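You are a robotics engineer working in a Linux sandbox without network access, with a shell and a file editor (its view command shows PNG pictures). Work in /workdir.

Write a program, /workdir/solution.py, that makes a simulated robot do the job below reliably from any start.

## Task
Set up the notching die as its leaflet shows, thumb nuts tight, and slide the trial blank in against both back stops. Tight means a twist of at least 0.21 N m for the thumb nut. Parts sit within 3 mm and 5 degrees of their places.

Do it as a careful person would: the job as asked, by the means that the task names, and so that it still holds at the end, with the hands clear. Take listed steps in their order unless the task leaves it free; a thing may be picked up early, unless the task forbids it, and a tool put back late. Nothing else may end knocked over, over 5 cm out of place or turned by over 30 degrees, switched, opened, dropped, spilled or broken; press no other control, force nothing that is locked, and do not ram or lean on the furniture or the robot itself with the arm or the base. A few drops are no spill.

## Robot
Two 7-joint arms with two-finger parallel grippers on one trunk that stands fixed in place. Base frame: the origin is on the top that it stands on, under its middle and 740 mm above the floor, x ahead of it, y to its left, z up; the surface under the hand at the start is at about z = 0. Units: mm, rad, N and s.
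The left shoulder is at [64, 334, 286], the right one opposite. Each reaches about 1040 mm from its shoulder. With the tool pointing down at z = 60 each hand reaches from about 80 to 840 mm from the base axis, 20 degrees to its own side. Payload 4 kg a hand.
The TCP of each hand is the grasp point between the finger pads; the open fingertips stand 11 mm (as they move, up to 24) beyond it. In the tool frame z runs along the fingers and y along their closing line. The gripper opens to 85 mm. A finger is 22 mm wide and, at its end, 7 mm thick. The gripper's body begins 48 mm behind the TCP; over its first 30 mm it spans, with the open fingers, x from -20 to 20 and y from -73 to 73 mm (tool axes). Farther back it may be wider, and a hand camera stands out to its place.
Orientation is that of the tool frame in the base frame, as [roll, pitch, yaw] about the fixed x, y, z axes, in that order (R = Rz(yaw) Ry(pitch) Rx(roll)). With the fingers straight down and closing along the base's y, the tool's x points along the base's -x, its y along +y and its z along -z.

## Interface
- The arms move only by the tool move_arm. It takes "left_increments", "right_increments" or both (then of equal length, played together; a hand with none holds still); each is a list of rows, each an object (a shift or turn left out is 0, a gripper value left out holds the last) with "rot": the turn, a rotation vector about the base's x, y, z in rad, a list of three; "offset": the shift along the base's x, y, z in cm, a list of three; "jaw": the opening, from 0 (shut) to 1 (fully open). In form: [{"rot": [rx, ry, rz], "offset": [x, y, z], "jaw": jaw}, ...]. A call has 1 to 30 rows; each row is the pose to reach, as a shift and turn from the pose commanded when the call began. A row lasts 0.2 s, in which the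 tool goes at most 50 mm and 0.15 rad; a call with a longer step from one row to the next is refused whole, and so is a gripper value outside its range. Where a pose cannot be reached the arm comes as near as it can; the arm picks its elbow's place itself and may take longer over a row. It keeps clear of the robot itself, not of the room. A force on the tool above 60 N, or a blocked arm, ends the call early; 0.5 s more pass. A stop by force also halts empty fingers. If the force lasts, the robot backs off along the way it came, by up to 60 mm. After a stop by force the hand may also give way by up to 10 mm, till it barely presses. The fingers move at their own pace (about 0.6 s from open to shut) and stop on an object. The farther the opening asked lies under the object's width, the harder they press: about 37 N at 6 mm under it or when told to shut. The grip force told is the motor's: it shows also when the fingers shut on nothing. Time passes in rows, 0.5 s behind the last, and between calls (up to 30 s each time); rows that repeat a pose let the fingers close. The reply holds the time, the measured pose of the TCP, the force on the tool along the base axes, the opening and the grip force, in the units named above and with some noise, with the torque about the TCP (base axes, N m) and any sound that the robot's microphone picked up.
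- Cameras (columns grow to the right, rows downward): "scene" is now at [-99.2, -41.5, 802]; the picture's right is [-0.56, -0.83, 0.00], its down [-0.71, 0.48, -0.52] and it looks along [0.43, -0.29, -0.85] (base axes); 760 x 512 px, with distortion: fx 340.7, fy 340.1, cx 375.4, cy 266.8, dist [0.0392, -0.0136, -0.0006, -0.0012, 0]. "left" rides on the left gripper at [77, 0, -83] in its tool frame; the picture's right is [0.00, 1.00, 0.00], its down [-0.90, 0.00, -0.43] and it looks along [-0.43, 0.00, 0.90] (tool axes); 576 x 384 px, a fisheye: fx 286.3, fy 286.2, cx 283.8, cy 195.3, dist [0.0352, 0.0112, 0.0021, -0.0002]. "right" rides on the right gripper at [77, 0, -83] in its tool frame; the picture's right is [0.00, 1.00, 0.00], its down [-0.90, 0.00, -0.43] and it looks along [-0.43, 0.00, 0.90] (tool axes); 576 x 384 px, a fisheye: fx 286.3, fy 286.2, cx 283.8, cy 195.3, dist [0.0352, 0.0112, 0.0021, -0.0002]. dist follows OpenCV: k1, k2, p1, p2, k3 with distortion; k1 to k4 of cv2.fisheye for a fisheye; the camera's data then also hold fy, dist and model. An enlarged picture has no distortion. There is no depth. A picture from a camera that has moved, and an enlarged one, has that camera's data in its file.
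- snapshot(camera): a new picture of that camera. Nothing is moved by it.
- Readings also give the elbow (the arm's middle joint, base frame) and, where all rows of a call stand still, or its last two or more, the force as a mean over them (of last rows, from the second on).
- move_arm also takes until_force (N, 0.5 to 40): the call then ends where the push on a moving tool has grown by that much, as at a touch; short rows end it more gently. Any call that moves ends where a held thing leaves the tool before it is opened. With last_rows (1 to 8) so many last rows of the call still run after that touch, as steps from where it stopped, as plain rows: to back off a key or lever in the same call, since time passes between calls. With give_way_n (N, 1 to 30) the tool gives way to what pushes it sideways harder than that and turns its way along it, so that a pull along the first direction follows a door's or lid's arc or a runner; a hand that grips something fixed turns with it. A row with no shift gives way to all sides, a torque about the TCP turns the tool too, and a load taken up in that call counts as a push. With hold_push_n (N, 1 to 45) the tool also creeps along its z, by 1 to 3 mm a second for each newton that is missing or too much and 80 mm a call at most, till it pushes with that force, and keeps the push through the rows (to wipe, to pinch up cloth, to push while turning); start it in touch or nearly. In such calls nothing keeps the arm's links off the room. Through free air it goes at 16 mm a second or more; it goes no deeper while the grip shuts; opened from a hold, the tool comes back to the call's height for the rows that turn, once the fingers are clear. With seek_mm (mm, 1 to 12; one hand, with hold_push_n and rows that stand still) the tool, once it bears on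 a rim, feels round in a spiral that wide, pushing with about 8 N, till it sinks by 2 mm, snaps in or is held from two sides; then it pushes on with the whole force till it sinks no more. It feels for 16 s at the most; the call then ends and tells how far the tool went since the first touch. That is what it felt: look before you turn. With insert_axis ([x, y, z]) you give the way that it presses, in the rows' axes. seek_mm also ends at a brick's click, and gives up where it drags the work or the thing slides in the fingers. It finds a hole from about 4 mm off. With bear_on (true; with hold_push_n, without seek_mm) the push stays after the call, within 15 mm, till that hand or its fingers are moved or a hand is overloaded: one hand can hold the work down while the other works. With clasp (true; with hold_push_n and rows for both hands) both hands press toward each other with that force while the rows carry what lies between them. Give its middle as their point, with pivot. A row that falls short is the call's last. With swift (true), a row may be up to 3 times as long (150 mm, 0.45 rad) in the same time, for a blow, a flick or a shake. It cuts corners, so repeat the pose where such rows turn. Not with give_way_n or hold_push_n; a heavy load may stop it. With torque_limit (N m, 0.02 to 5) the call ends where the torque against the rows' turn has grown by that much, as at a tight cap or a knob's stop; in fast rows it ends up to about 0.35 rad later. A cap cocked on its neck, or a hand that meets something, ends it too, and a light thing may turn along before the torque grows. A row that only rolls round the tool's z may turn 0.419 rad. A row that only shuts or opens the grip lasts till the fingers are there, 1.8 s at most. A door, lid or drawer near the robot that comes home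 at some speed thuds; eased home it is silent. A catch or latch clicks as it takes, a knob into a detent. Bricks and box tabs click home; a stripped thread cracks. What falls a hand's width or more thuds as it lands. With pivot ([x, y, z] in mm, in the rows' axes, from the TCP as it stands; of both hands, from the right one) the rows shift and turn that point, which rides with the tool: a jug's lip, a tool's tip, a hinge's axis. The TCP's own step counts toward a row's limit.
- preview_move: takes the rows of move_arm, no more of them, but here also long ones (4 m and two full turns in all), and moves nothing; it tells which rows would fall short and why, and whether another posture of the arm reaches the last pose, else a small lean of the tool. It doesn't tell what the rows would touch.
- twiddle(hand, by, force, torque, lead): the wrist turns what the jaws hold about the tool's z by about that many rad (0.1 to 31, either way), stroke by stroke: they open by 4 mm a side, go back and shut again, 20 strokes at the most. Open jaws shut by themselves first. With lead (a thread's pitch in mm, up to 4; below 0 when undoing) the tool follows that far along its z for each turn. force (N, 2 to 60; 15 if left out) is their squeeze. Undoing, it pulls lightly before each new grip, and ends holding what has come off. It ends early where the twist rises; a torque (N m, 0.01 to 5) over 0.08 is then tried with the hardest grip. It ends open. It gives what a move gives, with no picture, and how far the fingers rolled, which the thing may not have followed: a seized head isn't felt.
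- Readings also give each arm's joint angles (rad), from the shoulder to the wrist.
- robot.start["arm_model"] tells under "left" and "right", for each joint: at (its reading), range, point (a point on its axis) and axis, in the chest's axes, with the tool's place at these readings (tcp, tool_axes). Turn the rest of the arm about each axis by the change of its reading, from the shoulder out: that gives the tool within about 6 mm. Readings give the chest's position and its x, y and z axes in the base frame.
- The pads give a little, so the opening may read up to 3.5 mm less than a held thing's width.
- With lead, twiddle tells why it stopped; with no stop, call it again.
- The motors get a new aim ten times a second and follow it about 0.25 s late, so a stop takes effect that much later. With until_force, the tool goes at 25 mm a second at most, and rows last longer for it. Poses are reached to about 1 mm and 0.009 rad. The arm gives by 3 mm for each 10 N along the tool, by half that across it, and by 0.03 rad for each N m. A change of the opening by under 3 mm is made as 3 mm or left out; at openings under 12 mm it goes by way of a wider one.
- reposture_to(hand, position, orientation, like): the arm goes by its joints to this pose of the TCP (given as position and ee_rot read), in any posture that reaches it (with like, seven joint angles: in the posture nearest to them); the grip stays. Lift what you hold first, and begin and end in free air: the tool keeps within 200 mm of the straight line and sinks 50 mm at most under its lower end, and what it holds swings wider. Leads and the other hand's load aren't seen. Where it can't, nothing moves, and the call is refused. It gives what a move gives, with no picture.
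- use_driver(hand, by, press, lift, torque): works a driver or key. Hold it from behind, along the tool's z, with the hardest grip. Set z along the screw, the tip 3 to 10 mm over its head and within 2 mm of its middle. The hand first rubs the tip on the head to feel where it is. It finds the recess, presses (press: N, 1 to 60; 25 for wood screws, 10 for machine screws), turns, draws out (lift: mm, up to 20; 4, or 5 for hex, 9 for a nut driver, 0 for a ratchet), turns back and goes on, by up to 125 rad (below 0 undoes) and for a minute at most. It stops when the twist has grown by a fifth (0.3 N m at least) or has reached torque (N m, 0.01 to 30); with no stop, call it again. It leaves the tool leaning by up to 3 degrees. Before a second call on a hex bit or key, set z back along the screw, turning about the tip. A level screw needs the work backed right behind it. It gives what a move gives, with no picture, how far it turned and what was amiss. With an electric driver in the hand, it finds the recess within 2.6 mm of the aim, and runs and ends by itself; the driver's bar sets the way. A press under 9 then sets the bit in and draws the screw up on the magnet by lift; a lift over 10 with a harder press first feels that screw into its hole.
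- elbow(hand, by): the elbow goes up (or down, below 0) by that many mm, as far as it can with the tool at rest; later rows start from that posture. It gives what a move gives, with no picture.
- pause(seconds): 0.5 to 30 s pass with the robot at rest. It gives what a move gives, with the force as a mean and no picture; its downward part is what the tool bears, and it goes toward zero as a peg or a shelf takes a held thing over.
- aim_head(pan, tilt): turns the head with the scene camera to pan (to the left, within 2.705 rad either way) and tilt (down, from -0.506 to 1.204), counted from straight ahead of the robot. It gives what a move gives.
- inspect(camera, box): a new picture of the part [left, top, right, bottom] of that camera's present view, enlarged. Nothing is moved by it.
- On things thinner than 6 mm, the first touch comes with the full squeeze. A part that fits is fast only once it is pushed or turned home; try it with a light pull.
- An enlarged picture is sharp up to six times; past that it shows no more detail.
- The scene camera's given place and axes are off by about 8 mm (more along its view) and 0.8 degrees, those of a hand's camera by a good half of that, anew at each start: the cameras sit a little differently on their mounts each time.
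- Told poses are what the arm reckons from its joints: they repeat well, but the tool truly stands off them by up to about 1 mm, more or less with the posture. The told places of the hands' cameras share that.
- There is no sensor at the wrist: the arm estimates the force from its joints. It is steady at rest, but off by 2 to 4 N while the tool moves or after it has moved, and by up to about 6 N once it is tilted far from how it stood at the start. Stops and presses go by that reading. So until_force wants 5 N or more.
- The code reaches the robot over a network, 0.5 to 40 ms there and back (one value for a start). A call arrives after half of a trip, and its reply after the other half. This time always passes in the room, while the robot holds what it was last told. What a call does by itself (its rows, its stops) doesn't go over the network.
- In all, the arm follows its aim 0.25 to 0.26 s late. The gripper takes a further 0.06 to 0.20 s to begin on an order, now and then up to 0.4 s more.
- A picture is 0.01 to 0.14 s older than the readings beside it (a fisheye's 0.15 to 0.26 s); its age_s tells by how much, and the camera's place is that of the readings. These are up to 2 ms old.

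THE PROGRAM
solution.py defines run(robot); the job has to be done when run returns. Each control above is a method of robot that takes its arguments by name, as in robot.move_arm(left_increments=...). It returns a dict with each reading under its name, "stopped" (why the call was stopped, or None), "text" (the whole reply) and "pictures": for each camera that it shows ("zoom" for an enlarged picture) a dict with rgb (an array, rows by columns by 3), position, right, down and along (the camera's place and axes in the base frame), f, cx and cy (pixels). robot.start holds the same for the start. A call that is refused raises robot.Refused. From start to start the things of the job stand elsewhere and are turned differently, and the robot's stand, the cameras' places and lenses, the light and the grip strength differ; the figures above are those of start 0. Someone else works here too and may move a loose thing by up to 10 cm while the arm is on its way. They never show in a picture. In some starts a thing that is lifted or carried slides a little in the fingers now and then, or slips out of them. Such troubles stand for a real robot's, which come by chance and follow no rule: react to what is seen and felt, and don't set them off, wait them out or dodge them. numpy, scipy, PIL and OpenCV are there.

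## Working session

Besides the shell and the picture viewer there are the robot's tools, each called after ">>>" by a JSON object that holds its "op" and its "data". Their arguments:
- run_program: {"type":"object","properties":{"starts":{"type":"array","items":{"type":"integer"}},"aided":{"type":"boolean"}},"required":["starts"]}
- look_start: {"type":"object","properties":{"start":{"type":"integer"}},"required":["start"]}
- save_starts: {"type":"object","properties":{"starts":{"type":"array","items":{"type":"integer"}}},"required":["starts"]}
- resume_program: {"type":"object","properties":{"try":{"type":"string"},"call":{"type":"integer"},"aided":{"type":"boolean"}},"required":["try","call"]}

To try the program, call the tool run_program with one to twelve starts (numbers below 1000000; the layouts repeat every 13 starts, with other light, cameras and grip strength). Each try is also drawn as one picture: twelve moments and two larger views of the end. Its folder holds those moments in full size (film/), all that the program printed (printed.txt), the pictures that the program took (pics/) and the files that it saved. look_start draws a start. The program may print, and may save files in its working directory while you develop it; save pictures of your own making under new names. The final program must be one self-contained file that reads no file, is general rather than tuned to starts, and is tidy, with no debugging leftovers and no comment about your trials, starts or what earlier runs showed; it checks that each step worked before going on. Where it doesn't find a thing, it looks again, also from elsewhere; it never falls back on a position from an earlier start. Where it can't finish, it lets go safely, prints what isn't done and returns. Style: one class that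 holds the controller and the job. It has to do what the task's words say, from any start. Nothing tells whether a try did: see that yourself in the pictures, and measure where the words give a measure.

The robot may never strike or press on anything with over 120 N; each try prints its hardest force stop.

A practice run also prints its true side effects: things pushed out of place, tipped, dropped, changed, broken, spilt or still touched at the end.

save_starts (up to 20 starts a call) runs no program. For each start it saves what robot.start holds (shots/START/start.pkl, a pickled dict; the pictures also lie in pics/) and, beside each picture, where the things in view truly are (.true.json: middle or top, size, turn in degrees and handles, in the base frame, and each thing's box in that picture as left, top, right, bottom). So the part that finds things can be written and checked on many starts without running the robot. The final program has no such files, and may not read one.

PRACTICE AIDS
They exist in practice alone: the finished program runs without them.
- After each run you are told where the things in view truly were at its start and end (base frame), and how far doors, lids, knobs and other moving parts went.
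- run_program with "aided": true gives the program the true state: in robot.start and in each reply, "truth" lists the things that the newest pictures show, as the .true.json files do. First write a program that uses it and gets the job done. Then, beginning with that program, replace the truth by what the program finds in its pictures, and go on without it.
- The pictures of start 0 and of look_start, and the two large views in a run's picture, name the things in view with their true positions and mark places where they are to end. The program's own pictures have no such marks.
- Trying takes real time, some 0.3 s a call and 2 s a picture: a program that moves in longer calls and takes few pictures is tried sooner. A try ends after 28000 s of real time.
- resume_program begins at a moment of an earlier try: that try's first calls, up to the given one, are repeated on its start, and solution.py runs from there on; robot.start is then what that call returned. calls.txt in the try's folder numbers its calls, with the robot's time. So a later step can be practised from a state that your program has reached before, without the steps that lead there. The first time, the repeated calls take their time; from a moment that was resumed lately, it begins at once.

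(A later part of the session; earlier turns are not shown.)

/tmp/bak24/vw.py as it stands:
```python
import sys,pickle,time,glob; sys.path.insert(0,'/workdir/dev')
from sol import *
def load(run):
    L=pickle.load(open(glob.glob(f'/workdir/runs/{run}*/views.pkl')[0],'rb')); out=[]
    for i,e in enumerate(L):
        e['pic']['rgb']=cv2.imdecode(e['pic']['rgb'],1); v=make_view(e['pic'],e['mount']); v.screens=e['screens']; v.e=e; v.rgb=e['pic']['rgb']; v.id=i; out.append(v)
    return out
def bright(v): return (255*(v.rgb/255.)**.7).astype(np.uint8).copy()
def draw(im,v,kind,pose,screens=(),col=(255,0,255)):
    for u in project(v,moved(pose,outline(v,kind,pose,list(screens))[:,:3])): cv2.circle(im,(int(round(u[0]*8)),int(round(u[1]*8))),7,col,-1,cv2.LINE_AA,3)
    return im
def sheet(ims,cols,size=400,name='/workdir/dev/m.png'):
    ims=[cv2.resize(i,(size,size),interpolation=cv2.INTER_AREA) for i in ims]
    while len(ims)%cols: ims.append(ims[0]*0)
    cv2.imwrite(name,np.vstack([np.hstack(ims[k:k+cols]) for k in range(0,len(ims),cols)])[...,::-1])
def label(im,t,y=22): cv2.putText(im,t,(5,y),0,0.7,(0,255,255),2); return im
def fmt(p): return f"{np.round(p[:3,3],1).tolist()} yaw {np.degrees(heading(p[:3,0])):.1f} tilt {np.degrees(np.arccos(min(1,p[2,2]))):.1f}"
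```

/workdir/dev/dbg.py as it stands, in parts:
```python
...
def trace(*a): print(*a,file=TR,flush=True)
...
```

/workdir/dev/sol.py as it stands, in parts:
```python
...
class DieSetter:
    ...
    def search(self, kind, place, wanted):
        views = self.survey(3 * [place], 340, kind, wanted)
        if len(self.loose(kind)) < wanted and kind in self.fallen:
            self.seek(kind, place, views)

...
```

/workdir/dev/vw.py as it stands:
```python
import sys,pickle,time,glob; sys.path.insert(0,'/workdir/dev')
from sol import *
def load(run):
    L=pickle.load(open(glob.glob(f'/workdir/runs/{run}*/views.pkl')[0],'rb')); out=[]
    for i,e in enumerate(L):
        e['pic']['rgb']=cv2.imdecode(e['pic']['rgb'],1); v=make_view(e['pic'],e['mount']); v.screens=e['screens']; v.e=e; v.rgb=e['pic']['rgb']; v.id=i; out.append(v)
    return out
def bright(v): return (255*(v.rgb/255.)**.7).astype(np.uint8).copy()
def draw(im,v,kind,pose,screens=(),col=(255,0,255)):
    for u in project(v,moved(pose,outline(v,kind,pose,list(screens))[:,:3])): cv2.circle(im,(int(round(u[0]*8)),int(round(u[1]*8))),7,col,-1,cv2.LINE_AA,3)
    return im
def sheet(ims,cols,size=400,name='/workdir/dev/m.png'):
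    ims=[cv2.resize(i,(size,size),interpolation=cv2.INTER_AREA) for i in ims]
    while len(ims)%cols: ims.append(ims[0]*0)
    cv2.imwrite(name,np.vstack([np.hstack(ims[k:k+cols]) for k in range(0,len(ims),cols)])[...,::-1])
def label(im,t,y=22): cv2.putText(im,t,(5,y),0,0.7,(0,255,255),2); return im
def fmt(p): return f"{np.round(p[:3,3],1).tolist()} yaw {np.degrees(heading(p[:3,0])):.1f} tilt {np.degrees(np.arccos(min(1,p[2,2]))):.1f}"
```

```bash
cd /workdir; ls runs/029_start240 runs/029_start240/film; grep -n "seated" runs/029_start240/trace.txt | grep "<<" | head -20; cat dev/sh.py
```

```text
runs/029_start240:
calls.txt
film
film.png
pics
printed.txt
solution.py
state_blank.pkl
state_gauge.pkl
state_insert.pkl
state_nut.pkl
state_stop.pkl
state_stripper.pkl
trace.txt
views.pkl

runs/029_start240/film:
00_0s.png
01_50s.png
02_80s.png
03_157s.png
04_237s.png
05_303s.png
06_461s.png
07_586s.png
08_820s.png
09_1243s.png
10_1415s.png
11_1648s.png
100:<< seated (True, '[-56.7, 95.4, 49.4] yaw 90.2 tilt 0.2')
147:<< seated (True, '[-56.9, -94.4, 49.6] yaw -90.0 tilt 0.2')
179:<< seated (True, '[56.6, -94.9, 49.4] yaw -89.5 tilt 0.0')
238:<< seated (True, '[57.1, 94.8, 49.7] yaw 90.0 tilt 0.3')
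304:<< seated (True, '[66.6, -40.0, 51.7] yaw 60.0 tilt 0.1')
351:<< seated (True, '[67.5, 39.7, 51.8] yaw -90.0 tilt 0.1')
387:<< seated (True, '[0.2, -106.2, 63.1] yaw -179.9 tilt 0.2')
421:<< seated (True, '[0.3, 106.9, 63.2] yaw 180.0 tilt 0.2')
455:<< seated (True, '[0.2, -96.5, 71.8] yaw -179.9 tilt 0.2')
495:<< seated (True, '[0.4, 96.8, 71.3] yaw -0.3 tilt 0.3')
531:<< seated (True, '[0.1, -106.5, 88.8] yaw 0.0 tilt 0.1')
563:<< seated (True, '[-0.0, 106.4, 88.8] yaw 30.0 tilt 0.1')
from vw import *
# sh.py run:i,j,k run:... [cols]
ims=[]
for a in sys.argv[1:]:
    if ':' not in a: continue
    r,ids=a.split(':'); V=load(r)
    for i in map(int,ids.split(',')):
        v=V[i]; im=bright(v); fits=v.e.get('fits',[])
        fits=[f for f in fits if f['kind']!='die' and not (f['spread'][2]==0 and f['spread'][0]==3)][-4:] if '-f' in sys.argv else []
        for k,f in enumerate(fits[-1:]): draw(im,v,f['kind'],f['pose'],f['screens'])
        label(im,f"{r[-3:]} {v.id} "+' '.join(f"{f['share']:.2f}" for f in fits)); ims.append(im)
cols=min(len(ims),3); sheet(ims,cols,size=430)
```

View /workdir/runs/029_start240/film.png

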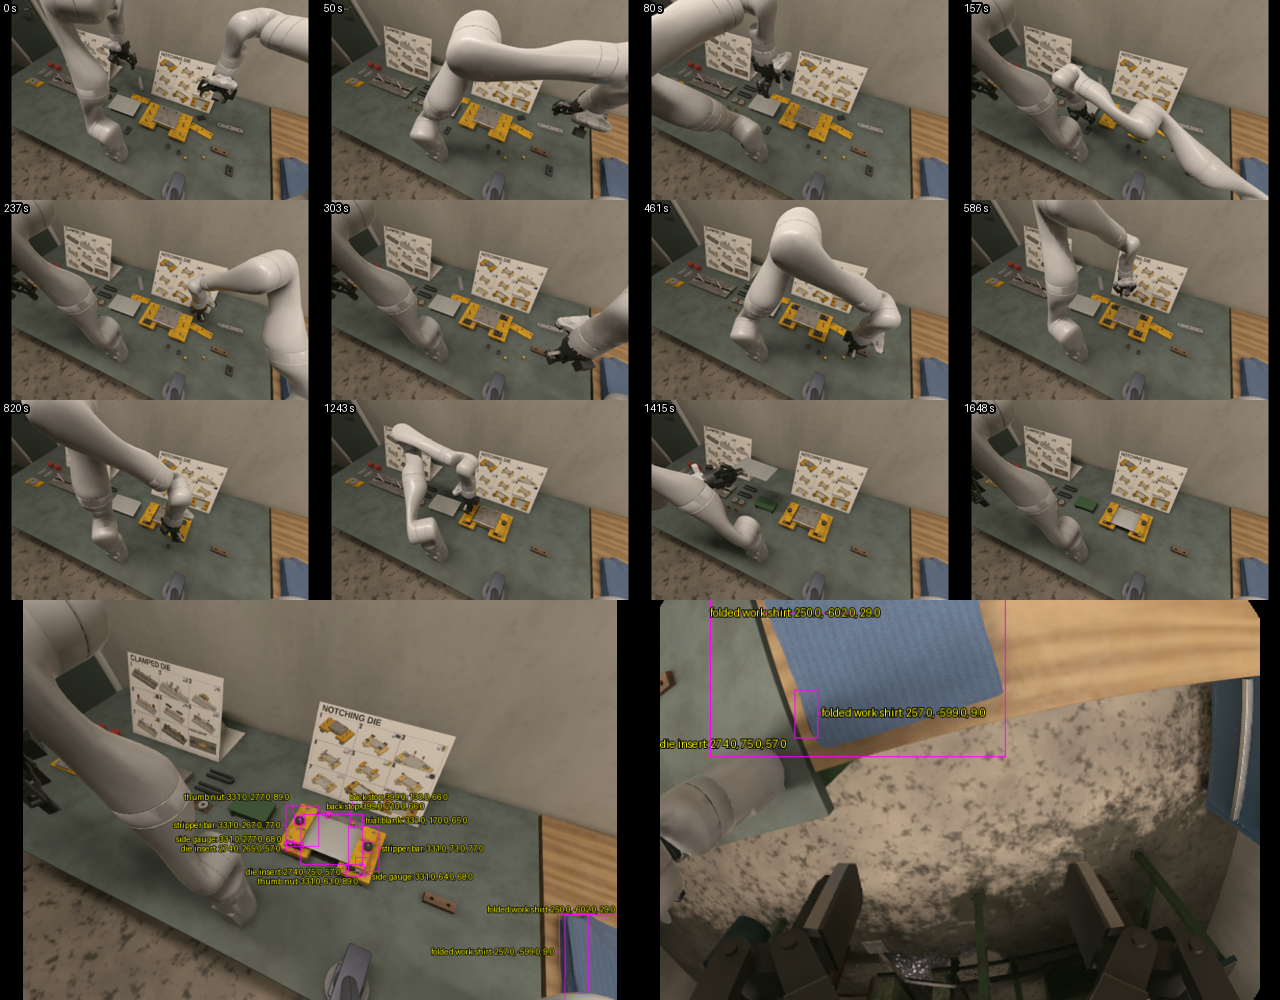

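```bash
cd /workdir/dev; sed -n 172,180p ../runs/029_start240/trace.txt | cut -c1-110; sed -n 372,388p ../runs/029_start240/trace.txt | grep view; echo; grep -n -B12 "FAIL pinch" ../runs/029_start236/trace.txt | cut -c1-170
```

```text
  view 29 right eye [391. -39. 152.]
#115 t=294.6 move_arm r n=18 p=[387.7, 68.7, 77.6] F=[-1.8, 2.5, 0.3] o=30.0 q=[0.32, 0.72, -0.5, 1.94, -0.2, 
#116 t=295.5 move_arm r n=1 p=[387.7, 68.7, 77.5] F=[-1.7, 2.5, 0.4] o=39.6 q=[0.32, 0.72, -0.5, 1.94, -0.2, 0
#117 t=297.4 move_arm r n=7 p=[388.0, 68.7, 142.7] F=[-1.1, 1.8, -0.9] o=39.6 q=[0.3, 0.58, -0.52, 1.89, -0.2,
#118 inspect
  view 30 right eye [391. -38. 178.]
>> seated insert [388.3, 76.2, 50.1] yaw -89.8 tilt 0.4  
<< seated (True, '[56.6, -94.9, 49.4] yaw -89.5 tilt 0.0')
>> find insert 
  view 61 left eye [404.  59. 251.]
  view 62 left eye [404.  58. 218.]
  view 63 left eye [403.  58. 242.]

587-  view 95 left eye [349. 506. 349.]
588-<< see_blank [283.7, 466.3, 39.9] yaw 29.9 tilt 0.0
589->> plan_pinch blank [283.7, 466.3, 39.9] yaw 29.9 tilt 0.0
590-<< plan_pinch ('left', 'tip [-42.0, 27.0, 1.0] dir -68 roll 1', 6.66)
591->> pinch blank [283.7, 466.3, 39.9] yaw 29.9 tilt 0.0 
592-#383 t=1496.5 reposture_to l n=0 p=[144.0, 538.2, 126.3] F=[-0.2, -2.8, -2.2] o=85.0 q=[-1.96, 1.07, -0.01, 1.89, -0.52, 1.55, 1.47]   
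593-#384 t=1497.4 move_arm l n=2 p=[143.7, 537.7, 127.1] F=[1.4, -2.8, -2.3] o=58.4 q=[-1.96, 1.06, -0.01, 1.9, -0.52, 1.55, 1.47]   
594-#385 inspect
595-  view 96 left eye [126. 648. 140.]
596-#386 t=1499.6 move_arm l n=8 p=[143.5, 537.7, 65.7] F=[-1.3, -0.1, -3.7] o=58.4 q=[-1.96, 1.22, -0.01, 1.83, -0.52, 1.48, 1.52]   
597-#387 inspect
598-  view 97 left eye [127. 648.  79.]
599:<< FAIL pinch the blank lies otherwise than it was seen
```

```bash
cd /workdir/dev; python3 sh.py 029_start240:30,61,63 029_start236:96,97,95 -f; python3 - <<'E'
from vw import *
V=load('029_start236')
for i in (94,95,96,97,98,99,100,101,102):
    for f in V[i].e.get('fits',[]):
        if f['kind']=='blank': print(i,f['views'],np.round(f['start'][:3,3],1),np.round(f['pose'][:3,3],1),round(f['share'],2),f['spread'])
E
sed -n 599,640p ../runs/029_start236/trace.txt | grep -v "^#" | cut -c1-140
```

```text
94 [94] [284. 466.  40.] [283.3 466.3  40. ] 1.0 (3, 3, 0, 0, 0, np.float64(0.021621621621621623))
94 [94] [342. 818.  40.] [345.1 819.9  40. ] 0.65 (3, 3, 0, 0, 0, np.float64(0.021621621621621623))
94 [94, 95] [284.2 466.4  40. ] [283.7 466.3  39.9] 1.0 [3.   3.   0.7  0.   0.   0.03]
94 [94, 95] [284.2 466.4  40. ] [283.7 466.3  39.9] 1.0 [12.   12.    2.8   0.    0.    0.12]
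95 [95] [284. 466.  40.] [284.2 466.4  40. ] 1.0 (3, 3, 0, 0, 0, np.float64(0.021621621621621623))
95 [94, 95] [284.2 466.4  40. ] [283.7 466.3  39.9] 1.0 [3.   3.   0.7  0.   0.   0.03]
95 [94, 95] [284.2 466.4  40. ] [283.7 466.3  39.9] 1.0 [12.   12.    2.8   0.    0.    0.12]
96 [96, 97] [283.7 466.3  39.9] [285.5 465.4  40.7] 0.66 (3, 3, 2, 0, 0, 0.02)
97 [96, 97] [283.7 466.3  39.9] [285.5 465.4  40.7] 0.66 (3, 3, 2, 0, 0, 0.02)
98 [98] [282. 466.  40.] [283.5 466.   40. ] 1.0 (3, 3, 0, 0, 0, np.float64(0.021621621621621623))
98 [98, 99] [283.7 466.3  39.9] [283.9 466.2  39.8] 1.0 [3.   3.   0.7  0.   0.   0.03]
98 [98, 99] [283.7 466.3  39.9] [283.9 466.2  39.8] 1.0 [12.   12.    2.8   0.    0.    0.12]
99 [99] [282. 466.  40.] [284.4 466.5  40. ] 1.0 (3, 3, 0, 0, 0, np.float64(0.021621621621621623))
99 [98, 99] [283.7 466.3  39.9] [283.9 466.2  39.8] 1.0 [3.   3.   0.7  0.   0.   0.03]
99 [98, 99] [283.7 466.3  39.9] [283.9 466.2  39.8] 1.0 [12.   12.    2.8   0.    0.    0.12]
100 [100, 101] [283.9 466.2  39.8] [283.6 467.   40.5] 0.96 (3, 3, 2, 0, 0, 0.02)
101 [100, 101] [283.9 466.2  39.8] [283.6 467.   40.5] 0.96 (3, 3, 2, 0, 0, 0.02)
102 [102] [3.007e+02 3.000e-01 1.703e+02] [293.9 -19.4 170.9] 1.0 (8, 3, 8, 0.01, 0.1, 0.01)
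102 [102] [294.1   0.3 170.3] [293.9 -19.4 170.9] 1.0 (8, 3, 8, 0.01, 0.1, 0.01)
102 [102] [307.2   1.  170.3] [293.9 -19.4 170.9] 1.0 (8, 3, 8, 0.01, 0.1, 0.01)
102 [102] [277.9   3.2 170.3] [293.9 -19.4 170.9] 1.0 (8, 3, 8, 0.01, 0.1, 0.01)
102 [102] [323.1   5.5 170.4] [305.6  -7.2 171.5] 0.57 (8, 3, 8, 0.01, 0.1, 0.01)
102 [102] [262.9   9.9 170.3] [272.4  -3.9 170.4] 0.15 (8, 3, 8, 0.01, 0.1, 0.01)
102 [102] [337.3  13.8 170.3] [314.6   9.7 170.1] 0.22 (8, 3, 8, 0.01, 0.1, 0.01)
<< FAIL pinch the blank lies otherwise than it was seen
>> recover
>> see_blank
>> find blank
<< find [([284.0, 466.0, 40.0], 1.0)]
  view 98 left eye [323. 402. 350.]
  view 99 left eye [322. 533. 349.]
<< see_blank [283.9, 466.2, 39.8] yaw 29.9 tilt 0.0
>> plan_pinch blank [283.9, 466.2, 39.8] yaw 29.9 tilt 0.0
<< plan_pinch ('left', 'tip [-42.0, 28.0, 1.0] dir -68 roll -1', 6.66)
>> pinch blank [283.9, 466.2, 39.8] yaw 29.9 tilt 0.0 
  view 100 left eye [ 34. 528. 143.]
  view 101 left eye [ 35. 526.  80.]
>> hand_over
>> plan_handing left right
<< plan_handing ('tip [-34.0, 0.0, 0.0] dir 0 roll -1', 6.59)
>> see_held_blank 
```

View /workdir/dev/m.png

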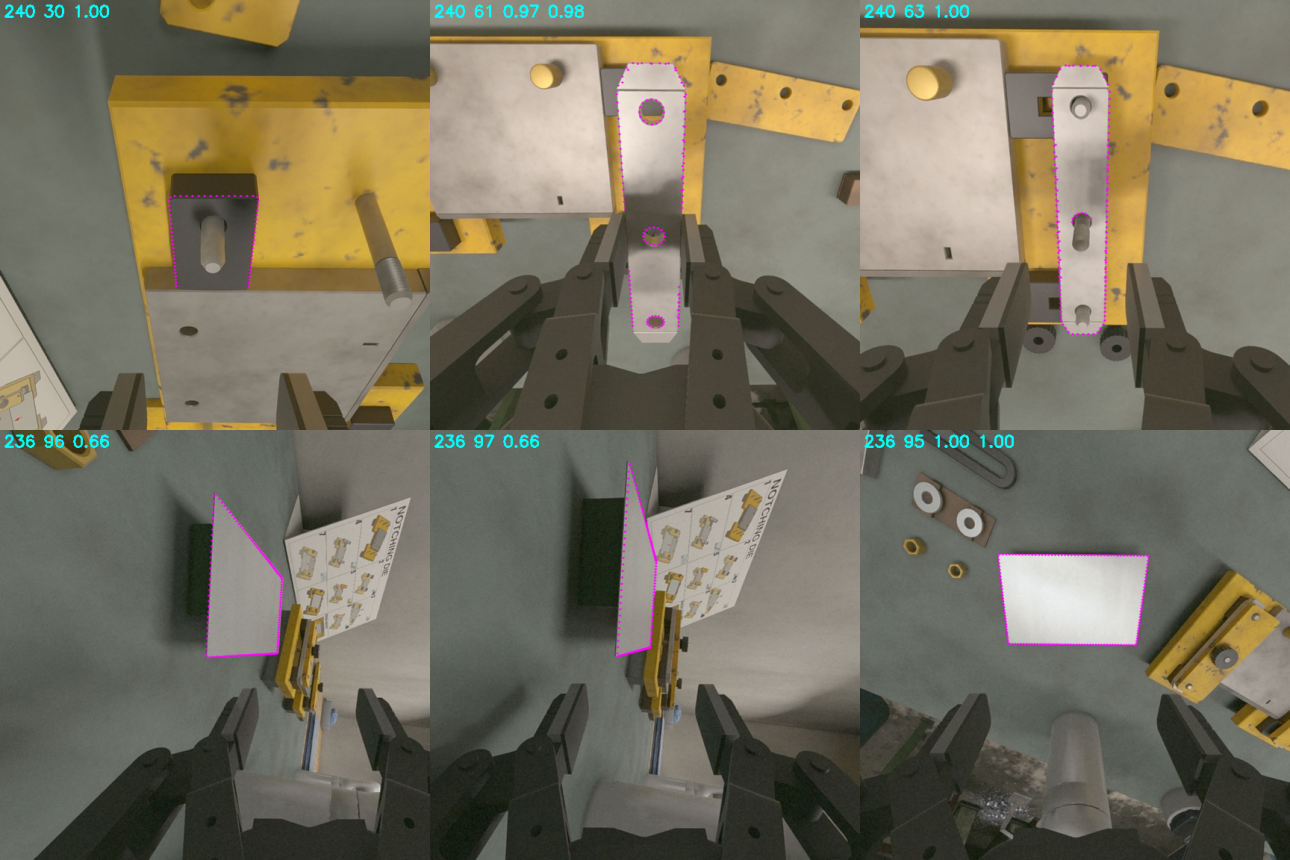

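```bash
cd /workdir; grep -h "twiddle" runs/029_start*/trace.txt | sed 's/.*\] *//' | sed 's/[0-9.]* rad/N rad/g' | sort | uniq -c | sort -rn | cut -c1-260 | head; grep -h "<< tighten" runs/029_start*/trace.txt | awk '{print $5}' | tr '\n' ' '; cat > /tmp/unused.py <<'E'
import ast,re,sys
src=open('/workdir/dev/sol.py').read(); t=ast.parse(src)
names=set()
for n in ast.walk(t):
    if isinstance(n,(ast.FunctionDef,ast.ClassDef)): names.add(n.name)
    if isinstance(n,ast.Name) and isinstance(n.ctx,ast.Store): names.add(n.id)
    if isinstance(n,ast.Attribute) and isinstance(n.ctx,ast.Store): names.add(n.attr)
    if isinstance(n,(ast.Import,ast.ImportFrom)):
        for a in n.names: names.add(a.asname or a.name)
print([n for n in names if len(re.findall(r'\b'+re.escape(n)+r'\b',src))<2])
for f in ast.walk(t):
    if isinstance(f,ast.FunctionDef):
        st={n.id for n in ast.walk(f) if isinstance(n,ast.Name) and isinstance(n.ctx,ast.Store)}|{a.arg for a in f.args.args}
        ld={n.id for n in ast.walk(f) if isinstance(n,ast.Name) and isinstance(n.ctx,ast.Load)}
        if st-ld-{'_','self'}: print(f.name,st-ld-{'_','self'})
E
python3 /tmp/unused.py
```

```text
     47 
     18 the twist at the wrist rose to the torque asked for  
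      2 the grip shut on nothing  
      1 it turns too hard, or the strokes slip, at about 0.34 N m  
      1 it turns too hard, or the strokes slip, at about 0.33 N m  
80.8] 81.7] 81.5] 81.5] 81.5] 83.9] 81.0] 81.1] 82.0] 81.8] 82.1] 81.4] 82.0] 81.9] 80.9] 82.1] 81.4] 81.3] 82.0] 82.6] ['__init__', 'run']
```

```bash
cd /workdir; grep -l "shut on nothing" runs/029_start*/trace.txt; for f in $(grep -l "shut on nothing" runs/029_start*/trace.txt); do grep -B9 -A16 "shut on nothing" $f | sed 's/q=\[[^]]*\]//' | cut -c1-190; echo ------; done; grep -l "<< tighten.*83.9" runs/029_start*/trace.txt
```

```text
runs/029_start236/trace.txt
#334 t=704.8 reposture_to l n=0 p=[330.2, 276.6, 176.3] F=[0.3, -2.8, 1.7] o=36.4    
#335 t=705.7 move_arm l n=2 p=[330.2, 276.5, 175.2] F=[2.6, -2.0, 0.4] o=44.4    
#336 inspect
  view 86 left eye [256. 290. 257.]
#337 t=706.9 move_arm l n=1 p=[329.8, 276.8, 141.9] F=[0.3, -3.0, 0.1] o=44.4    
#338 t=708.8 move_arm l n=7 p=[329.9, 277.0, 115.0] F=[0.1, -1.2, 1.9] o=44.4    
#339 t=773.9 twiddle l n=0 p=[330.5, 277.3, 112.3] F=[-0.3, -1.7, 0.1] o=42.0    
#340 t=836.1 twiddle l n=0 p=[330.0, 277.0, 110.7] F=[1.9, -1.5, 1.1] o=41.6    
#341 t=900.4 twiddle l n=0 p=[329.1, 274.8, 114.1] F=[2.1, -0.6, 0.4] o=42.0    
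#342 t=945.5 twiddle l n=0 p=[328.6, 276.9, 121.9] F=[1.8, -1.3, -0.3] o=0.0  the grip shut on nothing  
#343 t=947.4 move_arm l n=7 p=[328.5, 277.1, 181.8] F=[-0.1, -2.0, -0.1] o=0.0    
#344 inspect
  view 87 left eye [262. 240. 262.]
#345 t=949.0 reposture_to l n=0 p=[343.1, 279.4, 236.5] F=[0.4, -1.9, -1.3] o=0.0    
#346 t=954.1 reposture_to l n=0 p=[286.8, 269.4, 156.6] F=[2.2, -2.6, 1.5] o=0.0    
#347 t=959.2 reposture_to l n=0 p=[283.4, 275.8, 139.4] F=[-1.0, -0.9, -0.3] o=0.0    
#348 t=964.4 reposture_to l n=0 p=[329.7, 276.8, 172.4] F=[0.3, -2.5, 0.2] o=0.0    
#349 t=965.3 move_arm l n=2 p=[329.7, 276.6, 172.3] F=[-0.7, -2.3, -0.1] o=43.8    
#350 inspect
  view 88 left eye [256. 290. 254.]
#351 t=966.1 move_arm l n=1 p=[329.9, 277.5, 136.3] F=[0.6, -1.2, -2.1] o=43.8    
#352 t=968.1 move_arm l n=7 p=[330.1, 277.1, 111.6] F=[-0.6, -1.9, -0.7] o=43.8    
#353 t=1054.7 twiddle l n=0 p=[329.4, 276.8, 111.6] F=[1.8, 0.2, 1.4] o=42.3    
#354 t=1125.2 twiddle l n=0 p=[328.7, 276.6, 121.8] F=[0.3, -1.3, 1.6] o=0.0  the grip shut on nothing  
#355 t=1127.2 move_arm l n=7 p=[328.5, 277.3, 181.8] F=[2.5, -1.4, -0.3] o=0.0    
#356 inspect
  view 89 left eye [380. 223. 264.]
#357 t=1132.8 reposture_to l n=0 p=[314.7, 278.3, 153.6] F=[0.1, -1.3, 0.6] o=0.0    
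#358 t=1138.2 reposture_to l n=0 p=[329.4, 276.3, 171.7] F=[0.0, -2.4, 1.3] o=0.0    
#359 t=1139.1 move_arm l n=2 p=[330.7, 276.7, 172.3] F=[0.4, -1.7, 0.5] o=44.8    
#360 inspect
  view 90 left eye [257. 290. 254.]
#361 t=1139.9 move_arm l n=1 p=[329.2, 277.0, 136.8] F=[0.6, -1.0, 0.5] o=44.8    
#362 t=1142.0 move_arm l n=7 p=[330.4, 277.0, 112.8] F=[1.4, -1.6, 0.3] o=44.8    
#363 t=1205.1 twiddle l n=0 p=[328.9, 276.6, 111.6] F=[1.8, 0.0, -0.1] o=42.0  the twist at the wrist rose to the torque asked for  
#364 t=1207.0 move_arm l n=7 p=[328.8, 277.0, 172.3] F=[-0.1, -0.3, 0.3] o=42.0    
#365 inspect
  view 91 left eye [403. 295. 255.]
<< tighten [0.1, 106.4, 81.0] yaw -0.0 tilt 0.0
>> tighten nut [331.1, 64.2, 88.6] yaw 60.0 tilt 0.1
------
runs/029_start235/trace.txt
```

```bash
cd /workdir; python3 - <<'E'
import glob,re
for f in sorted(glob.glob('runs/02[789]_start*/trace.txt')):
    L=open(f).read().splitlines(); out=[]; prev=None
    for i,l in enumerate(L):
        if l.startswith('>> tighten'): out.append('\n   ')
        if ' twiddle ' in l:
            z=float(re.search(r'p=\[[^,]*, [^,]*, ([^\]]*)\]',l)[1])
            if ' twiddle ' not in L[i-1]: out.append('| %s:'%re.search(r'p=\[[^,]*, [^,]*, ([^\]]*)\]',L[i-1])[1])
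            out.append('%.1f'%z+('N' if 'nothing' in l else 'T' if 'rose' in l else 'S' if 'slip' in l else ''))
        if l.startswith('<< tighten'): out.append('-> '+l.split()[4])
    print(f[5:17],' '.join(out).replace('\n   ','  ##'))
E
```

```text
027_start100 
027_start100 
027_start100 
027_start100 
027_start100 
027_start100 
027_start101 
027_start101 
028_start220   ## | 114.9: 113.8 111.3 110.9T -> 81.8]   ## | 114.1: 112.8 110.3 110.0T -> 81.1]
028_start221   ## | 115.6: 112.1 110.2 109.7T -> 81.8]   ## | 114.9: 110.9 108.4 106.8T -> 81.7]
028_start222   ## | 116.1: 112.3 110.0 109.7 114.8 117.4T -> 81.0]   ## | 116.3: 111.9 108.0 106.2 105.8T -> 80.6]
028_start223   ## | 116.6: 112.8 108.8 107.3T -> 80.6]   ## | 117.7: 113.8 111.3 109.7T -> 81.0]
028_start224   ## | 114.9: 113.5 110.5 108.8T -> 81.7]   ## | 116.1: 113.3 110.4 109.9T -> 82.4]
028_start226   ## | 115.4: 113.5 110.6 109.5T -> 81.8]   ## | 115.4: 113.6 110.3 107.5T -> 81.9]
028_start228   ## | 117.0: 113.6 111.1 109.3T -> 81.5]   ## | 116.4: 113.6 110.5 108.2T -> 81.4]
028_start229   ## | 116.6: 112.5 110.2 108.4T -> 82.2]   ## | 115.7: 113.7 110.6 108.9 108.7T -> 82.1]
028_start231   ## | 115.9: 112.7 110.2 109.7T -> 79.7]   ## | 116.0: 112.6 109.3 108.9T -> 80.9]
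028_start232   ## | 115.7: 113.2 111.1 109.7T -> 81.2]   ## | 114.6: 111.3 109.5 108.7T -> 81.3]
029_start233   ## | 115.9: 112.8 110.6 110.9T -> 80.8]   ## | 115.4: 111.2 108.2 106.6T -> 81.7]
029_start234   ## | 116.0: 112.9 109.3 106.9T -> 81.5]   ## | 116.0: 112.9 110.6 109.8T -> 81.5]
029_start235   ## | 116.0: 113.2 111.0 111.4T -> 81.5]   ## | 116.5: 113.3 110.6 109.8T -> 83.9]
029_start236   ## | 115.0: 112.3 110.7 114.1 121.9N | 111.6: 111.6 121.8N | 112.8: 111.6T -> 81.0]   ## | 116.0: 112.6 111.2 113.2 115.9T -> 81.1]
029_start237   ## | 115.4: 111.5 107.8 106.3T -> 82.0]   ## | 115.1: 111.6 108.0 106.6T -> 81.8]
029_start238   ## | 116.1: 115.4 113.1 112.4T -> 82.1]   ## | 115.0: 112.2 109.7 106.6S -> 81.4]
029_start239   ## | 114.9: 111.2 108.6 107.0S -> 82.0]   ## | 115.5: 111.4 108.8 106.9T -> 81.9]
029_start240   ## | 115.8: 110.6 106.6 106.1T -> 80.9]   ## | 115.6: 111.2 107.8 106.7 106.7 106.4T -> 82.1]
029_start241   ## | 116.1: 112.6 109.6 107.2T -> 81.4]   ## | 116.0: 113.0 109.9 109.6T -> 81.3]
029_start245   ## | 115.1: 113.4 112.4 112.6T -> 82.0]   ## | 115.1: 112.7 111.3 111.6 113.6 113.5T -> 82.6]
```

```bash
cd /workdir; cp solution.py /tmp/keep_solution.py; cat > solution.py <<'E'
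def run(robot):
    for f in (30, 30):
        r = robot.twiddle(hand="left", by=31, force=f, torque=0.35, lead=1.25)
        print(f, r["clock"], r["left_position"], r["stopped"], [l for l in r["text"].splitlines() if "roll" in l or "stroke" in l])
        if r["stopped"]: break
E
sed -n 338,343p runs/029_start236/calls.txt | cut -c1-200
```

```text
338 708.8 s move_arm
339 773.9 s twiddle
340 836.1 s twiddle
341 900.4 s twiddle
342 945.5 s twiddle
343 947.4 s move_arm
```

>>> {"op": "resume_program", "data": {"try": "029_start236", "call": 340}}

```text
start 236: the program ran to its end; ended at 978 s after 2 calls; force stops 0; side effects: none; picture: runs/030_start236/film.png
truly, at the start (base frame, mm): die insert middle [119.0, 211.0, 7.0], turned 142.0 degrees; die insert middle [167.0, 393.0, 7.0], turned 81.0 degrees; die insert middle [72.0, -125.0, 7.0], turned -156.0 degrees; die insert middle [149.0, 14.0, 7.0], turned 39.0 degrees; back stop middle [237.0, -31.0, 15.0], turned -13.0 degrees; side gauge middle [622.0, 481.0, 4.0], turned 39.0 degrees; stripper bar middle [473.0, 426.0, 5.0], turned -12.0 degrees; back stop middle [376.0, -252.0, 15.0], turned 27.0 degrees; side gauge middle [460.0, -168.0, 4.0], turned 101.0 degrees; stripper bar middle [362.0, -49.0, 5.0], turned 1.0 degrees; trial blank middle [284.0, 467.0, 40.0], turned -60.0 degrees; thumb nut middle [482.0, -53.0, 8.0], turned -48.0 degrees; thumb nut middle [190.0, -54.0, 8.0], turned 88.0 degrees; blank stand middle [297.0, 474.0, 20.0], turned -60.0 degrees; stop holder middle [291.0, -165.0, 9.0], turned -90.0 degrees; die leaflet middle [627.0, 166.0, 133.0], turned -91.0 degrees
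truly, at the end (base frame, mm): die insert middle [274.0, 75.0, 57.0], turned -90.0 degrees; die insert middle [388.0, 265.0, 57.0], turned 90.0 degrees; die insert middle [388.0, 75.0, 57.0], turned -90.0 degrees; die insert middle [273.0, 265.0, 57.0], turned 90.0 degrees; back stop middle [398.0, 210.0, 66.0], turned -103.0 degrees; side gauge middle [331.0, 277.0, 68.0], turned -90.0 degrees; stripper bar middle [331.0, 73.0, 77.0], turned -90.0 degrees; back stop middle [398.0, 130.0, 66.0], turned 147.0 degrees; side gauge middle [331.0, 63.0, 68.0], turned 90.0 degrees; stripper bar middle [331.0, 267.0, 77.0], turned 90.0 degrees; trial blank middle [284.0, 467.0, 40.0], turned -60.0 degrees; thumb nut middle [331.0, 277.0, 89.0], turned 45.0 degrees; thumb nut middle [331.0, 64.0, 97.0], turned 148.0 degrees; die leaflet middle [627.0, 166.0, 133.0], turned -91.0 degrees; clamp washer middle [301.0, 628.0, 15.0], turned -90.0 degrees; clamp nut middle [236.0, 625.0, 9.0], turned 90.0 degrees
30 909.0 [330.1, 276.5, 113.0] None ['fingers rolled: 12.584', 'strokes: 7']
30 977.5 [328.6, 274.9, 121.8] the grip shut on nothing ['fingers rolled: 7.854', 'strokes: 6']
```

```bash
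cd /workdir; cat > solution.py <<'E'
def run(robot):
    def nut():
        r = robot.snapshot(camera="left")
        return [{k: v for k, v in t.items() if k in ("middle", "turn")} for t in r["truth"] if "thumb" in t["name"] and t["middle"][1] > 200]
    print(nut())
    for k in range(10):
        r = robot.twiddle(hand="left", by=1.7, force=15, torque=0.35, lead=1.25)
        print(r["clock"], r["left_position"], r["left_ee_rot"], r["left_contact_force"], r["left_moment"], r["left_joint angles"][6], r["stopped"], [l for l in r["text"].splitlines() if "roll" in l or "stroke" in l], nut())
        if r["stopped"]: break
E
```

```text
(no output)
```

>>> {"op": "resume_program", "data": {"try": "029_start236", "call": 340, "aided": true}}

```text
start 236: the program crashed; ended at 836 s after 1 calls; force stops 0; side effects: none; picture: runs/031_start236/film.png
truly, at the start (base frame, mm): die insert middle [119.0, 211.0, 7.0], turned 142.0 degrees; die insert middle [167.0, 393.0, 7.0], turned 81.0 degrees; die insert middle [72.0, -125.0, 7.0], turned -156.0 degrees; die insert middle [149.0, 14.0, 7.0], turned 39.0 degrees; back stop middle [237.0, -31.0, 15.0], turned -13.0 degrees; side gauge middle [622.0, 481.0, 4.0], turned 39.0 degrees; stripper bar middle [473.0, 426.0, 5.0], turned -12.0 degrees; back stop middle [376.0, -252.0, 15.0], turned 27.0 degrees; side gauge middle [460.0, -168.0, 4.0], turned 101.0 degrees; stripper bar middle [362.0, -49.0, 5.0], turned 1.0 degrees; trial blank middle [284.0, 467.0, 40.0], turned -60.0 degrees; thumb nut middle [482.0, -53.0, 8.0], turned -48.0 degrees; thumb nut middle [190.0, -54.0, 8.0], turned 88.0 degrees; blank stand middle [297.0, 474.0, 20.0], turned -60.0 degrees; stop holder middle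 [291.0, -165.0, 9.0], turned -90.0 degrees; die leaflet middle [627.0, 166.0, 133.0], turned -91.0 degrees
truly, at the end (base frame, mm): die insert middle [274.0, 75.0, 57.0], turned -90.0 degrees; die insert middle [388.0, 265.0, 57.0], turned 90.0 degrees; die insert middle [388.0, 75.0, 57.0], turned -90.0 degrees; die insert middle [273.0, 265.0, 57.0], turned 90.0 degrees; back stop middle [398.0, 210.0, 66.0], turned -103.0 degrees; side gauge middle [331.0, 277.0, 68.0], turned -90.0 degrees; stripper bar middle [331.0, 73.0, 77.0], turned -90.0 degrees; back stop middle [398.0, 130.0, 66.0], turned 147.0 degrees; side gauge middle [331.0, 63.0, 68.0], turned 90.0 degrees; stripper bar middle [331.0, 267.0, 77.0], turned 90.0 degrees; trial blank middle [284.0, 467.0, 40.0], turned -60.0 degrees; thumb nut middle [331.0, 277.0, 90.0], turned -3.0 degrees; thumb nut middle [331.0, 64.0, 97.0], turned 148.0 degrees; die leaflet middle [627.0, 166.0, 133.0], turned -91.0 degrees; clamp washer middle [301.0, 628.0, 15.0], turned -90.0 degrees; clamp nut middle [236.0, 625.0, 9.0], turned 90.0 degrees
Traceback (most recent call last):
  File "solution.py", line 5, in run
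    print(nut())
          ~~~^^
  File "solution.py", line 4, in nut
    return [{k: v for k, v in t.items() if k in ("middle", "turn")} for t in r["truth"] if "thumb" in t["name"] and t["middle"][1] > 200]
                                                                                                                    ~^^^^^^^^^^
KeyError: 'middle'
```

```bash
cd /workdir; f=$(ls shots/*/pics/*.true.json | head -1); python3 -c "
import json;d=json.load(open('$f'));print(str(d)[:400])"; cat > solution.py <<'E'
def run(robot):
    def nut():
        r = robot.snapshot(camera="left")
        return [[v for k, v in t.items() if k not in ("name", "box", "size") and "box" not in k and "size" not in k] for t in r["truth"] if "thumb" in str(t)][:1]
    print(nut())
    for k in range(10):
        r = robot.twiddle(hand="left", by=1.7, force=15, torque=0.35, lead=1.25)
        print(r["clock"], r["left_position"], r["left_contact_force"], r["left_moment"], r["left_joint angles"][6], r["stopped"], [l for l in r["text"].splitlines() if "roll" in l or "stroke" in l], nut())
        if r["stopped"]: break
E
```

```text
{'time_s': 0.0, 'things': [{'name': 'die insert', 'centre': [57.0, -241.0, 7.0], 'size': [48.0, 30.0, 14.0], 'yaw': -126.0, 'tilt': 0, 'foot_top_z': [0.0, 14.0], 'box': [143, -135, 193, -95]}, {'name': 'die insert', 'centre': [145.0, -406.0, 7.0], 'size': [48.0, 30.0, 14.0], 'yaw': 179.0, 'tilt': 0, 'foot_top_z': [0.0, 14.0], 'box': [59, -69, 101, -27]}, {'name': 'die insert', 'centre': [198.0, -9
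```

>>> {"op": "resume_program", "data": {"try": "029_start236", "call": 340, "aided": true}}

```text
start 236: the program ran to its end; ended at 1044 s after 21 calls; force stops 0; side effects: none; picture: runs/032_start236/film.png
truly, at the start (base frame, mm): die insert middle [119.0, 211.0, 7.0], turned 142.0 degrees; die insert middle [167.0, 393.0, 7.0], turned 81.0 degrees; die insert middle [72.0, -125.0, 7.0], turned -156.0 degrees; die insert middle [149.0, 14.0, 7.0], turned 39.0 degrees; back stop middle [237.0, -31.0, 15.0], turned -13.0 degrees; side gauge middle [622.0, 481.0, 4.0], turned 39.0 degrees; stripper bar middle [473.0, 426.0, 5.0], turned -12.0 degrees; back stop middle [376.0, -252.0, 15.0], turned 27.0 degrees; side gauge middle [460.0, -168.0, 4.0], turned 101.0 degrees; stripper bar middle [362.0, -49.0, 5.0], turned 1.0 degrees; trial blank middle [284.0, 467.0, 40.0], turned -60.0 degrees; thumb nut middle [482.0, -53.0, 8.0], turned -48.0 degrees; thumb nut middle [190.0, -54.0, 8.0], turned 88.0 degrees; blank stand middle [297.0, 474.0, 20.0], turned -60.0 degrees; stop holder middle [291.0, -165.0, 9.0], turned -90.0 degrees; die leaflet middle [627.0, 166.0, 133.0], turned -91.0 degrees
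truly, at the end (base frame, mm): die insert middle [274.0, 75.0, 57.0], turned -90.0 degrees; die insert middle [388.0, 265.0, 57.0], turned 90.0 degrees; die insert middle [388.0, 75.0, 57.0], turned -90.0 degrees; die insert middle [273.0, 265.0, 57.0], turned 90.0 degrees; back stop middle [398.0, 210.0, 66.0], turned -103.0 degrees; side gauge middle [331.0, 277.0, 68.0], turned -90.0 degrees; stripper bar middle [331.0, 73.0, 77.0], turned -90.0 degrees; back stop middle [398.0, 130.0, 66.0], turned 147.0 degrees; side gauge middle [331.0, 63.0, 68.0], turned 90.0 degrees; stripper bar middle [331.0, 267.0, 77.0], turned 90.0 degrees; trial blank middle [284.0, 467.0, 40.0], turned -60.0 degrees; thumb nut middle [331.0, 277.0, 89.0], turned 45.0 degrees; thumb nut middle [331.0, 64.0, 97.0], turned 148.0 degrees; die leaflet middle [627.0, 166.0, 133.0], turned -91.0 degrees; clamp washer middle [301.0, 628.0, 15.0], turned -90.0 degrees; clamp nut middle [236.0, 625.0, 9.0], turned 90.0 degrees
[[[331.0, 277.0, 90.0], -3.0, 0, [83.0, 98.0]]]
857.0 [329.9, 276.6, 109.6] [1.4, -1.3, 1.0] [0.29, 0.5, 0.16] 2.709 None ['fingers rolled: 1.693', 'strokes: 2'] [[[331.0, 277.0, 90.0], -101.0, 0, [83.0, 98.0]]]
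877.6 [330.2, 276.2, 109.6] [1.4, -1.8, 0.0] [0.32, 0.3, 0.06] 2.386 None ['fingers rolled: 1.693', 'strokes: 2'] [[[331.0, 277.0, 90.0], 161.0, 0, [82.0, 97.0]]]
891.8 [330.1, 276.4, 109.1] [0.4, -1.3, 0.9] [0.13, 0.06, 0.11] 2.89 None ['fingers rolled: 1.693', 'strokes: 2'] [[[331.0, 277.0, 89.0], 64.0, 0, [82.0, 97.0]]]
913.0 [330.4, 276.1, 109.8] [1.4, 0.4, 0.1] [0.09, 0.34, 0.24] 2.548 None ['fingers rolled: 1.693', 'strokes: 2'] [[[331.0, 277.0, 89.0], 49.0, 0, [82.0, 97.0]]]
937.3 [330.1, 275.9, 110.9] [-0.9, -3.6, -0.3] [0.63, -0.06, 0.16] 3.056 None ['fingers rolled: 1.693', 'strokes: 3'] [[[331.0, 277.0, 89.0], 48.0, 0, [82.0, 97.0]]]
959.4 [330.1, 276.8, 111.7] [0.8, -2.8, 0.1] [0.39, 0.12, 0.14] 2.719 None ['fingers rolled: 1.693', 'strokes: 2'] [[[331.0, 277.0, 89.0], 47.0, 0, [82.0, 97.0]]]
983.8 [330.1, 276.7, 112.2] [-0.9, -1.2, -0.6] [0.05, 0.06, 0.29] 2.478 None ['fingers rolled: 1.693', 'strokes: 3'] [[[331.0, 277.0, 89.0], 47.0, 0, [82.0, 97.0]]]
998.6 [329.8, 276.6, 113.9] [0.2, -1.5, 0.8] [0.28, 0.17, 0.07] 2.993 None ['fingers rolled: 1.693', 'strokes: 2'] [[[331.0, 277.0, 89.0], 46.0, 0, [82.0, 97.0]]]
1021.3 [329.9, 276.8, 114.6] [-0.1, -1.3, 1.1] [0.15, 0.18, 0.25] 2.649 None ['fingers rolled: 1.693', 'strokes: 2'] [[[331.0, 277.0, 89.0], 46.0, 0, [82.0, 97.0]]]
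1044.0 [330.2, 276.5, 115.5] [-0.2, -1.7, 1.7] [0.29, 0.05, 0.2] 2.304 None ['fingers rolled: 1.693', 'strokes: 3'] [[[331.0, 277.0, 89.0], 45.0, 0, [82.0, 97.0]]]
```

```bash
cd /workdir; cat > solution.py <<'E'
import numpy as np
def run(robot):
    def nut():
        r = robot.snapshot(camera="left")
        return [(t["yaw"], t["foot_top_z"][0]) for t in r["truth"] if "thumb" in t["name"] and t["centre"][1] > 200]
    def show(tag, r):
        print(tag, round(r["clock"]), r["left_position"], "yaw", r["left_ee_rot"][2], "M", r["left_moment"][2], "q7", r["left_joint angles"][6], "o", r["left_opening"], r["left_grasp_force"], r["stopped"], nut())
    r = robot.twiddle(hand="left", by=4.6, force=15, torque=0.35, lead=1.25); show("tw", r)
    r = robot.move_arm(left_increments=[{"rot": [0, 0, 0.4 * k]} for k in (1, 2, 3, 4, 4, 4)]); show("back", r)
    r = robot.move_arm(left_increments=[{"jaw": 0}] * 4); show("shut", r)
    for k in range(16):
        r = robot.move_arm(left_increments=[{"rot": [0, 0, -0.07]}] * 6); show("roll", r)
    r = robot.pause(seconds=2); show("rest", r)
    r = robot.move_arm(left_increments=[{"jaw": 0.5}] * 6); show("open", r)
    r = robot.pause(seconds=2); show("rest", r)
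E
```

```text
(no output)
```

>>> {"op": "resume_program", "data": {"try": "029_start236", "call": 340, "aided": true}}

```text
start 236: the program ran to its end; ended at 908 s after 44 calls; force stops 0; side effects: none; picture: runs/033_start236/film.png
truly, at the start (base frame, mm): die insert middle [119.0, 211.0, 7.0], turned 142.0 degrees; die insert middle [167.0, 393.0, 7.0], turned 81.0 degrees; die insert middle [72.0, -125.0, 7.0], turned -156.0 degrees; die insert middle [149.0, 14.0, 7.0], turned 39.0 degrees; back stop middle [237.0, -31.0, 15.0], turned -13.0 degrees; side gauge middle [622.0, 481.0, 4.0], turned 39.0 degrees; stripper bar middle [473.0, 426.0, 5.0], turned -12.0 degrees; back stop middle [376.0, -252.0, 15.0], turned 27.0 degrees; side gauge middle [460.0, -168.0, 4.0], turned 101.0 degrees; stripper bar middle [362.0, -49.0, 5.0], turned 1.0 degrees; trial blank middle [284.0, 467.0, 40.0], turned -60.0 degrees; thumb nut middle [482.0, -53.0, 8.0], turned -48.0 degrees; thumb nut middle [190.0, -54.0, 8.0], turned 88.0 degrees; blank stand middle [297.0, 474.0, 20.0], turned -60.0 degrees; stop holder middle [291.0, -165.0, 9.0], turned -90.0 degrees; die leaflet middle [627.0, 166.0, 133.0], turned -91.0 degrees
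truly, at the end (base frame, mm): die insert middle [274.0, 75.0, 57.0], turned -90.0 degrees; die insert middle [388.0, 265.0, 57.0], turned 90.0 degrees; die insert middle [388.0, 75.0, 57.0], turned -90.0 degrees; die insert middle [273.0, 265.0, 57.0], turned 90.0 degrees; back stop middle [398.0, 210.0, 66.0], turned -103.0 degrees; side gauge middle [331.0, 277.0, 68.0], turned -90.0 degrees; stripper bar middle [331.0, 73.0, 77.0], turned -90.0 degrees; back stop middle [398.0, 130.0, 66.0], turned 147.0 degrees; side gauge middle [331.0, 63.0, 68.0], turned 90.0 degrees; stripper bar middle [331.0, 267.0, 77.0], turned 90.0 degrees; trial blank middle [284.0, 467.0, 40.0], turned -60.0 degrees; thumb nut middle [331.0, 277.0, 89.0], turned 50.0 degrees; thumb nut middle [331.0, 64.0, 97.0], turned 148.0 degrees; blank stand middle [297.0, 474.0, 20.0], turned -60.0 degrees; die leaflet middle [627.0, 166.0, 133.0], turned -91.0 degrees; clamp washer middle [301.0, 628.0, 15.0], turned -90.0 degrees
tw 866 [330.0, 276.4, 109.8] yaw -2.867 M 0.17 q7 1.778 o 41.6 0.0 None [(91.0, 82.0)]
back 868 [330.4, 276.4, 109.3] yaw -1.272 M 0.07 q7 1.084 o 41.6 0.1 None [(91.0, 82.0)]
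shut 870 [330.0, 276.3, 108.9] yaw -1.265 M 0.14 q7 1.07 o 27.3 23.0 None [(91.0, 82.0)]
roll 873 [330.0, 276.3, 108.9] yaw -1.337 M 0.14 q7 1.129 o 27.3 22.7 None [(87.0, 82.0)]
roll 875 [329.9, 276.3, 108.9] yaw -1.408 M 0.15 q7 1.189 o 27.3 23.1 None [(83.0, 82.0)]
roll 876 [329.9, 276.3, 108.8] yaw -1.473 M 0.21 q7 1.243 o 27.3 22.6 None [(80.0, 82.0)]
roll 878 [329.9, 276.2, 108.9] yaw -1.548 M 0.08 q7 1.292 o 27.3 23.2 None [(76.0, 82.0)]
roll 880 [329.8, 276.2, 108.9] yaw -1.612 M 0.11 q7 1.346 o 27.3 22.6 None [(72.0, 82.0)]
roll 882 [329.8, 276.2, 108.9] yaw -1.686 M 0.14 q7 1.408 o 27.3 23.1 None [(68.0, 82.0)]
roll 883 [329.7, 276.2, 108.9] yaw -1.754 M 0.14 q7 1.466 o 27.3 22.2 None [(64.0, 82.0)]
roll 885 [329.7, 276.3, 109.0] yaw -1.82 M 0.22 q7 1.524 o 27.3 23.3 None [(61.0, 82.0)]
roll 887 [329.6, 276.3, 109.1] yaw -1.892 M 0.1 q7 1.585 o 27.3 22.4 None [(58.0, 82.0)]
roll 888 [329.6, 276.3, 109.2] yaw -1.962 M 0.32 q7 1.644 o 27.3 22.9 None [(54.0, 82.0)]
roll 890 [329.6, 276.4, 109.2] yaw -2.028 M 0.29 q7 1.698 o 27.3 22.9 None [(51.0, 82.0)]
roll 892 [329.7, 276.3, 109.9] yaw -2.105 M 0.36 q7 1.749 o 27.6 23.3 None [(51.0, 82.0)]
roll 894 [329.7, 276.4, 110.3] yaw -2.175 M 0.25 q7 1.808 o 28.0 22.8 None [(51.0, 82.0)]
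roll 896 [329.8, 276.5, 110.5] yaw -2.248 M 0.14 q7 1.868 o 28.0 23.1 None [(50.0, 82.0)]
roll 899 [329.8, 276.5, 110.5] yaw -2.317 M 0.2 q7 1.923 o 28.0 22.8 None [(50.0, 82.0)]
roll 900 [329.8, 276.6, 110.4] yaw -2.383 M 0.32 q7 1.977 o 27.6 23.0 None [(50.0, 82.0)]
rest 903 [329.8, 276.6, 110.4] yaw -2.384 M 0.3 q7 1.977 o 27.6 23.0 None [(50.0, 82.0)]
open 905 [329.8, 276.4, 109.3] yaw -2.384 M 0.29 q7 1.976 o 42.7 0.1 None [(50.0, 82.0)]
rest 908 [329.8, 276.4, 109.2] yaw -2.384 M 0.28 q7 1.976 o 42.7 0.0 None [(50.0, 82.0)]
```

```bash
cd /workdir; cat > solution.py <<'E'
import numpy as np
def run(robot):
    def nut():
        r = robot.snapshot(camera="left")
        return [(t["yaw"], t["foot_top_z"][0]) for t in r["truth"] if "thumb" in t["name"] and t["centre"][1] > 200]
    def show(tag, r):
        print(tag, round(r["clock"]), r["left_position"][2], r["stopped"], [l for l in r["text"].splitlines() if "roll" in l or "stroke" in l or "twist" in l or "sound" in l or "heard" in l][:4], nut())
    r = robot.twiddle(hand="left", by=4.6, force=15, torque=0.35, lead=1.25); show("tw", r)
    for f, t in ((60, 0.1), (60, 0.15), (60, 0.21), (60, 0.28), (60, 0.35), (60, 0.35), (60, 0.45), (60, 0.6), (60, 0.8), (60, 1.2), (60, 1.2)):
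        r = robot.twiddle(hand="left", by=1.2, force=f, torque=t); show(f"f{f} t{t}", r)
E
```

```text
(no output)
```

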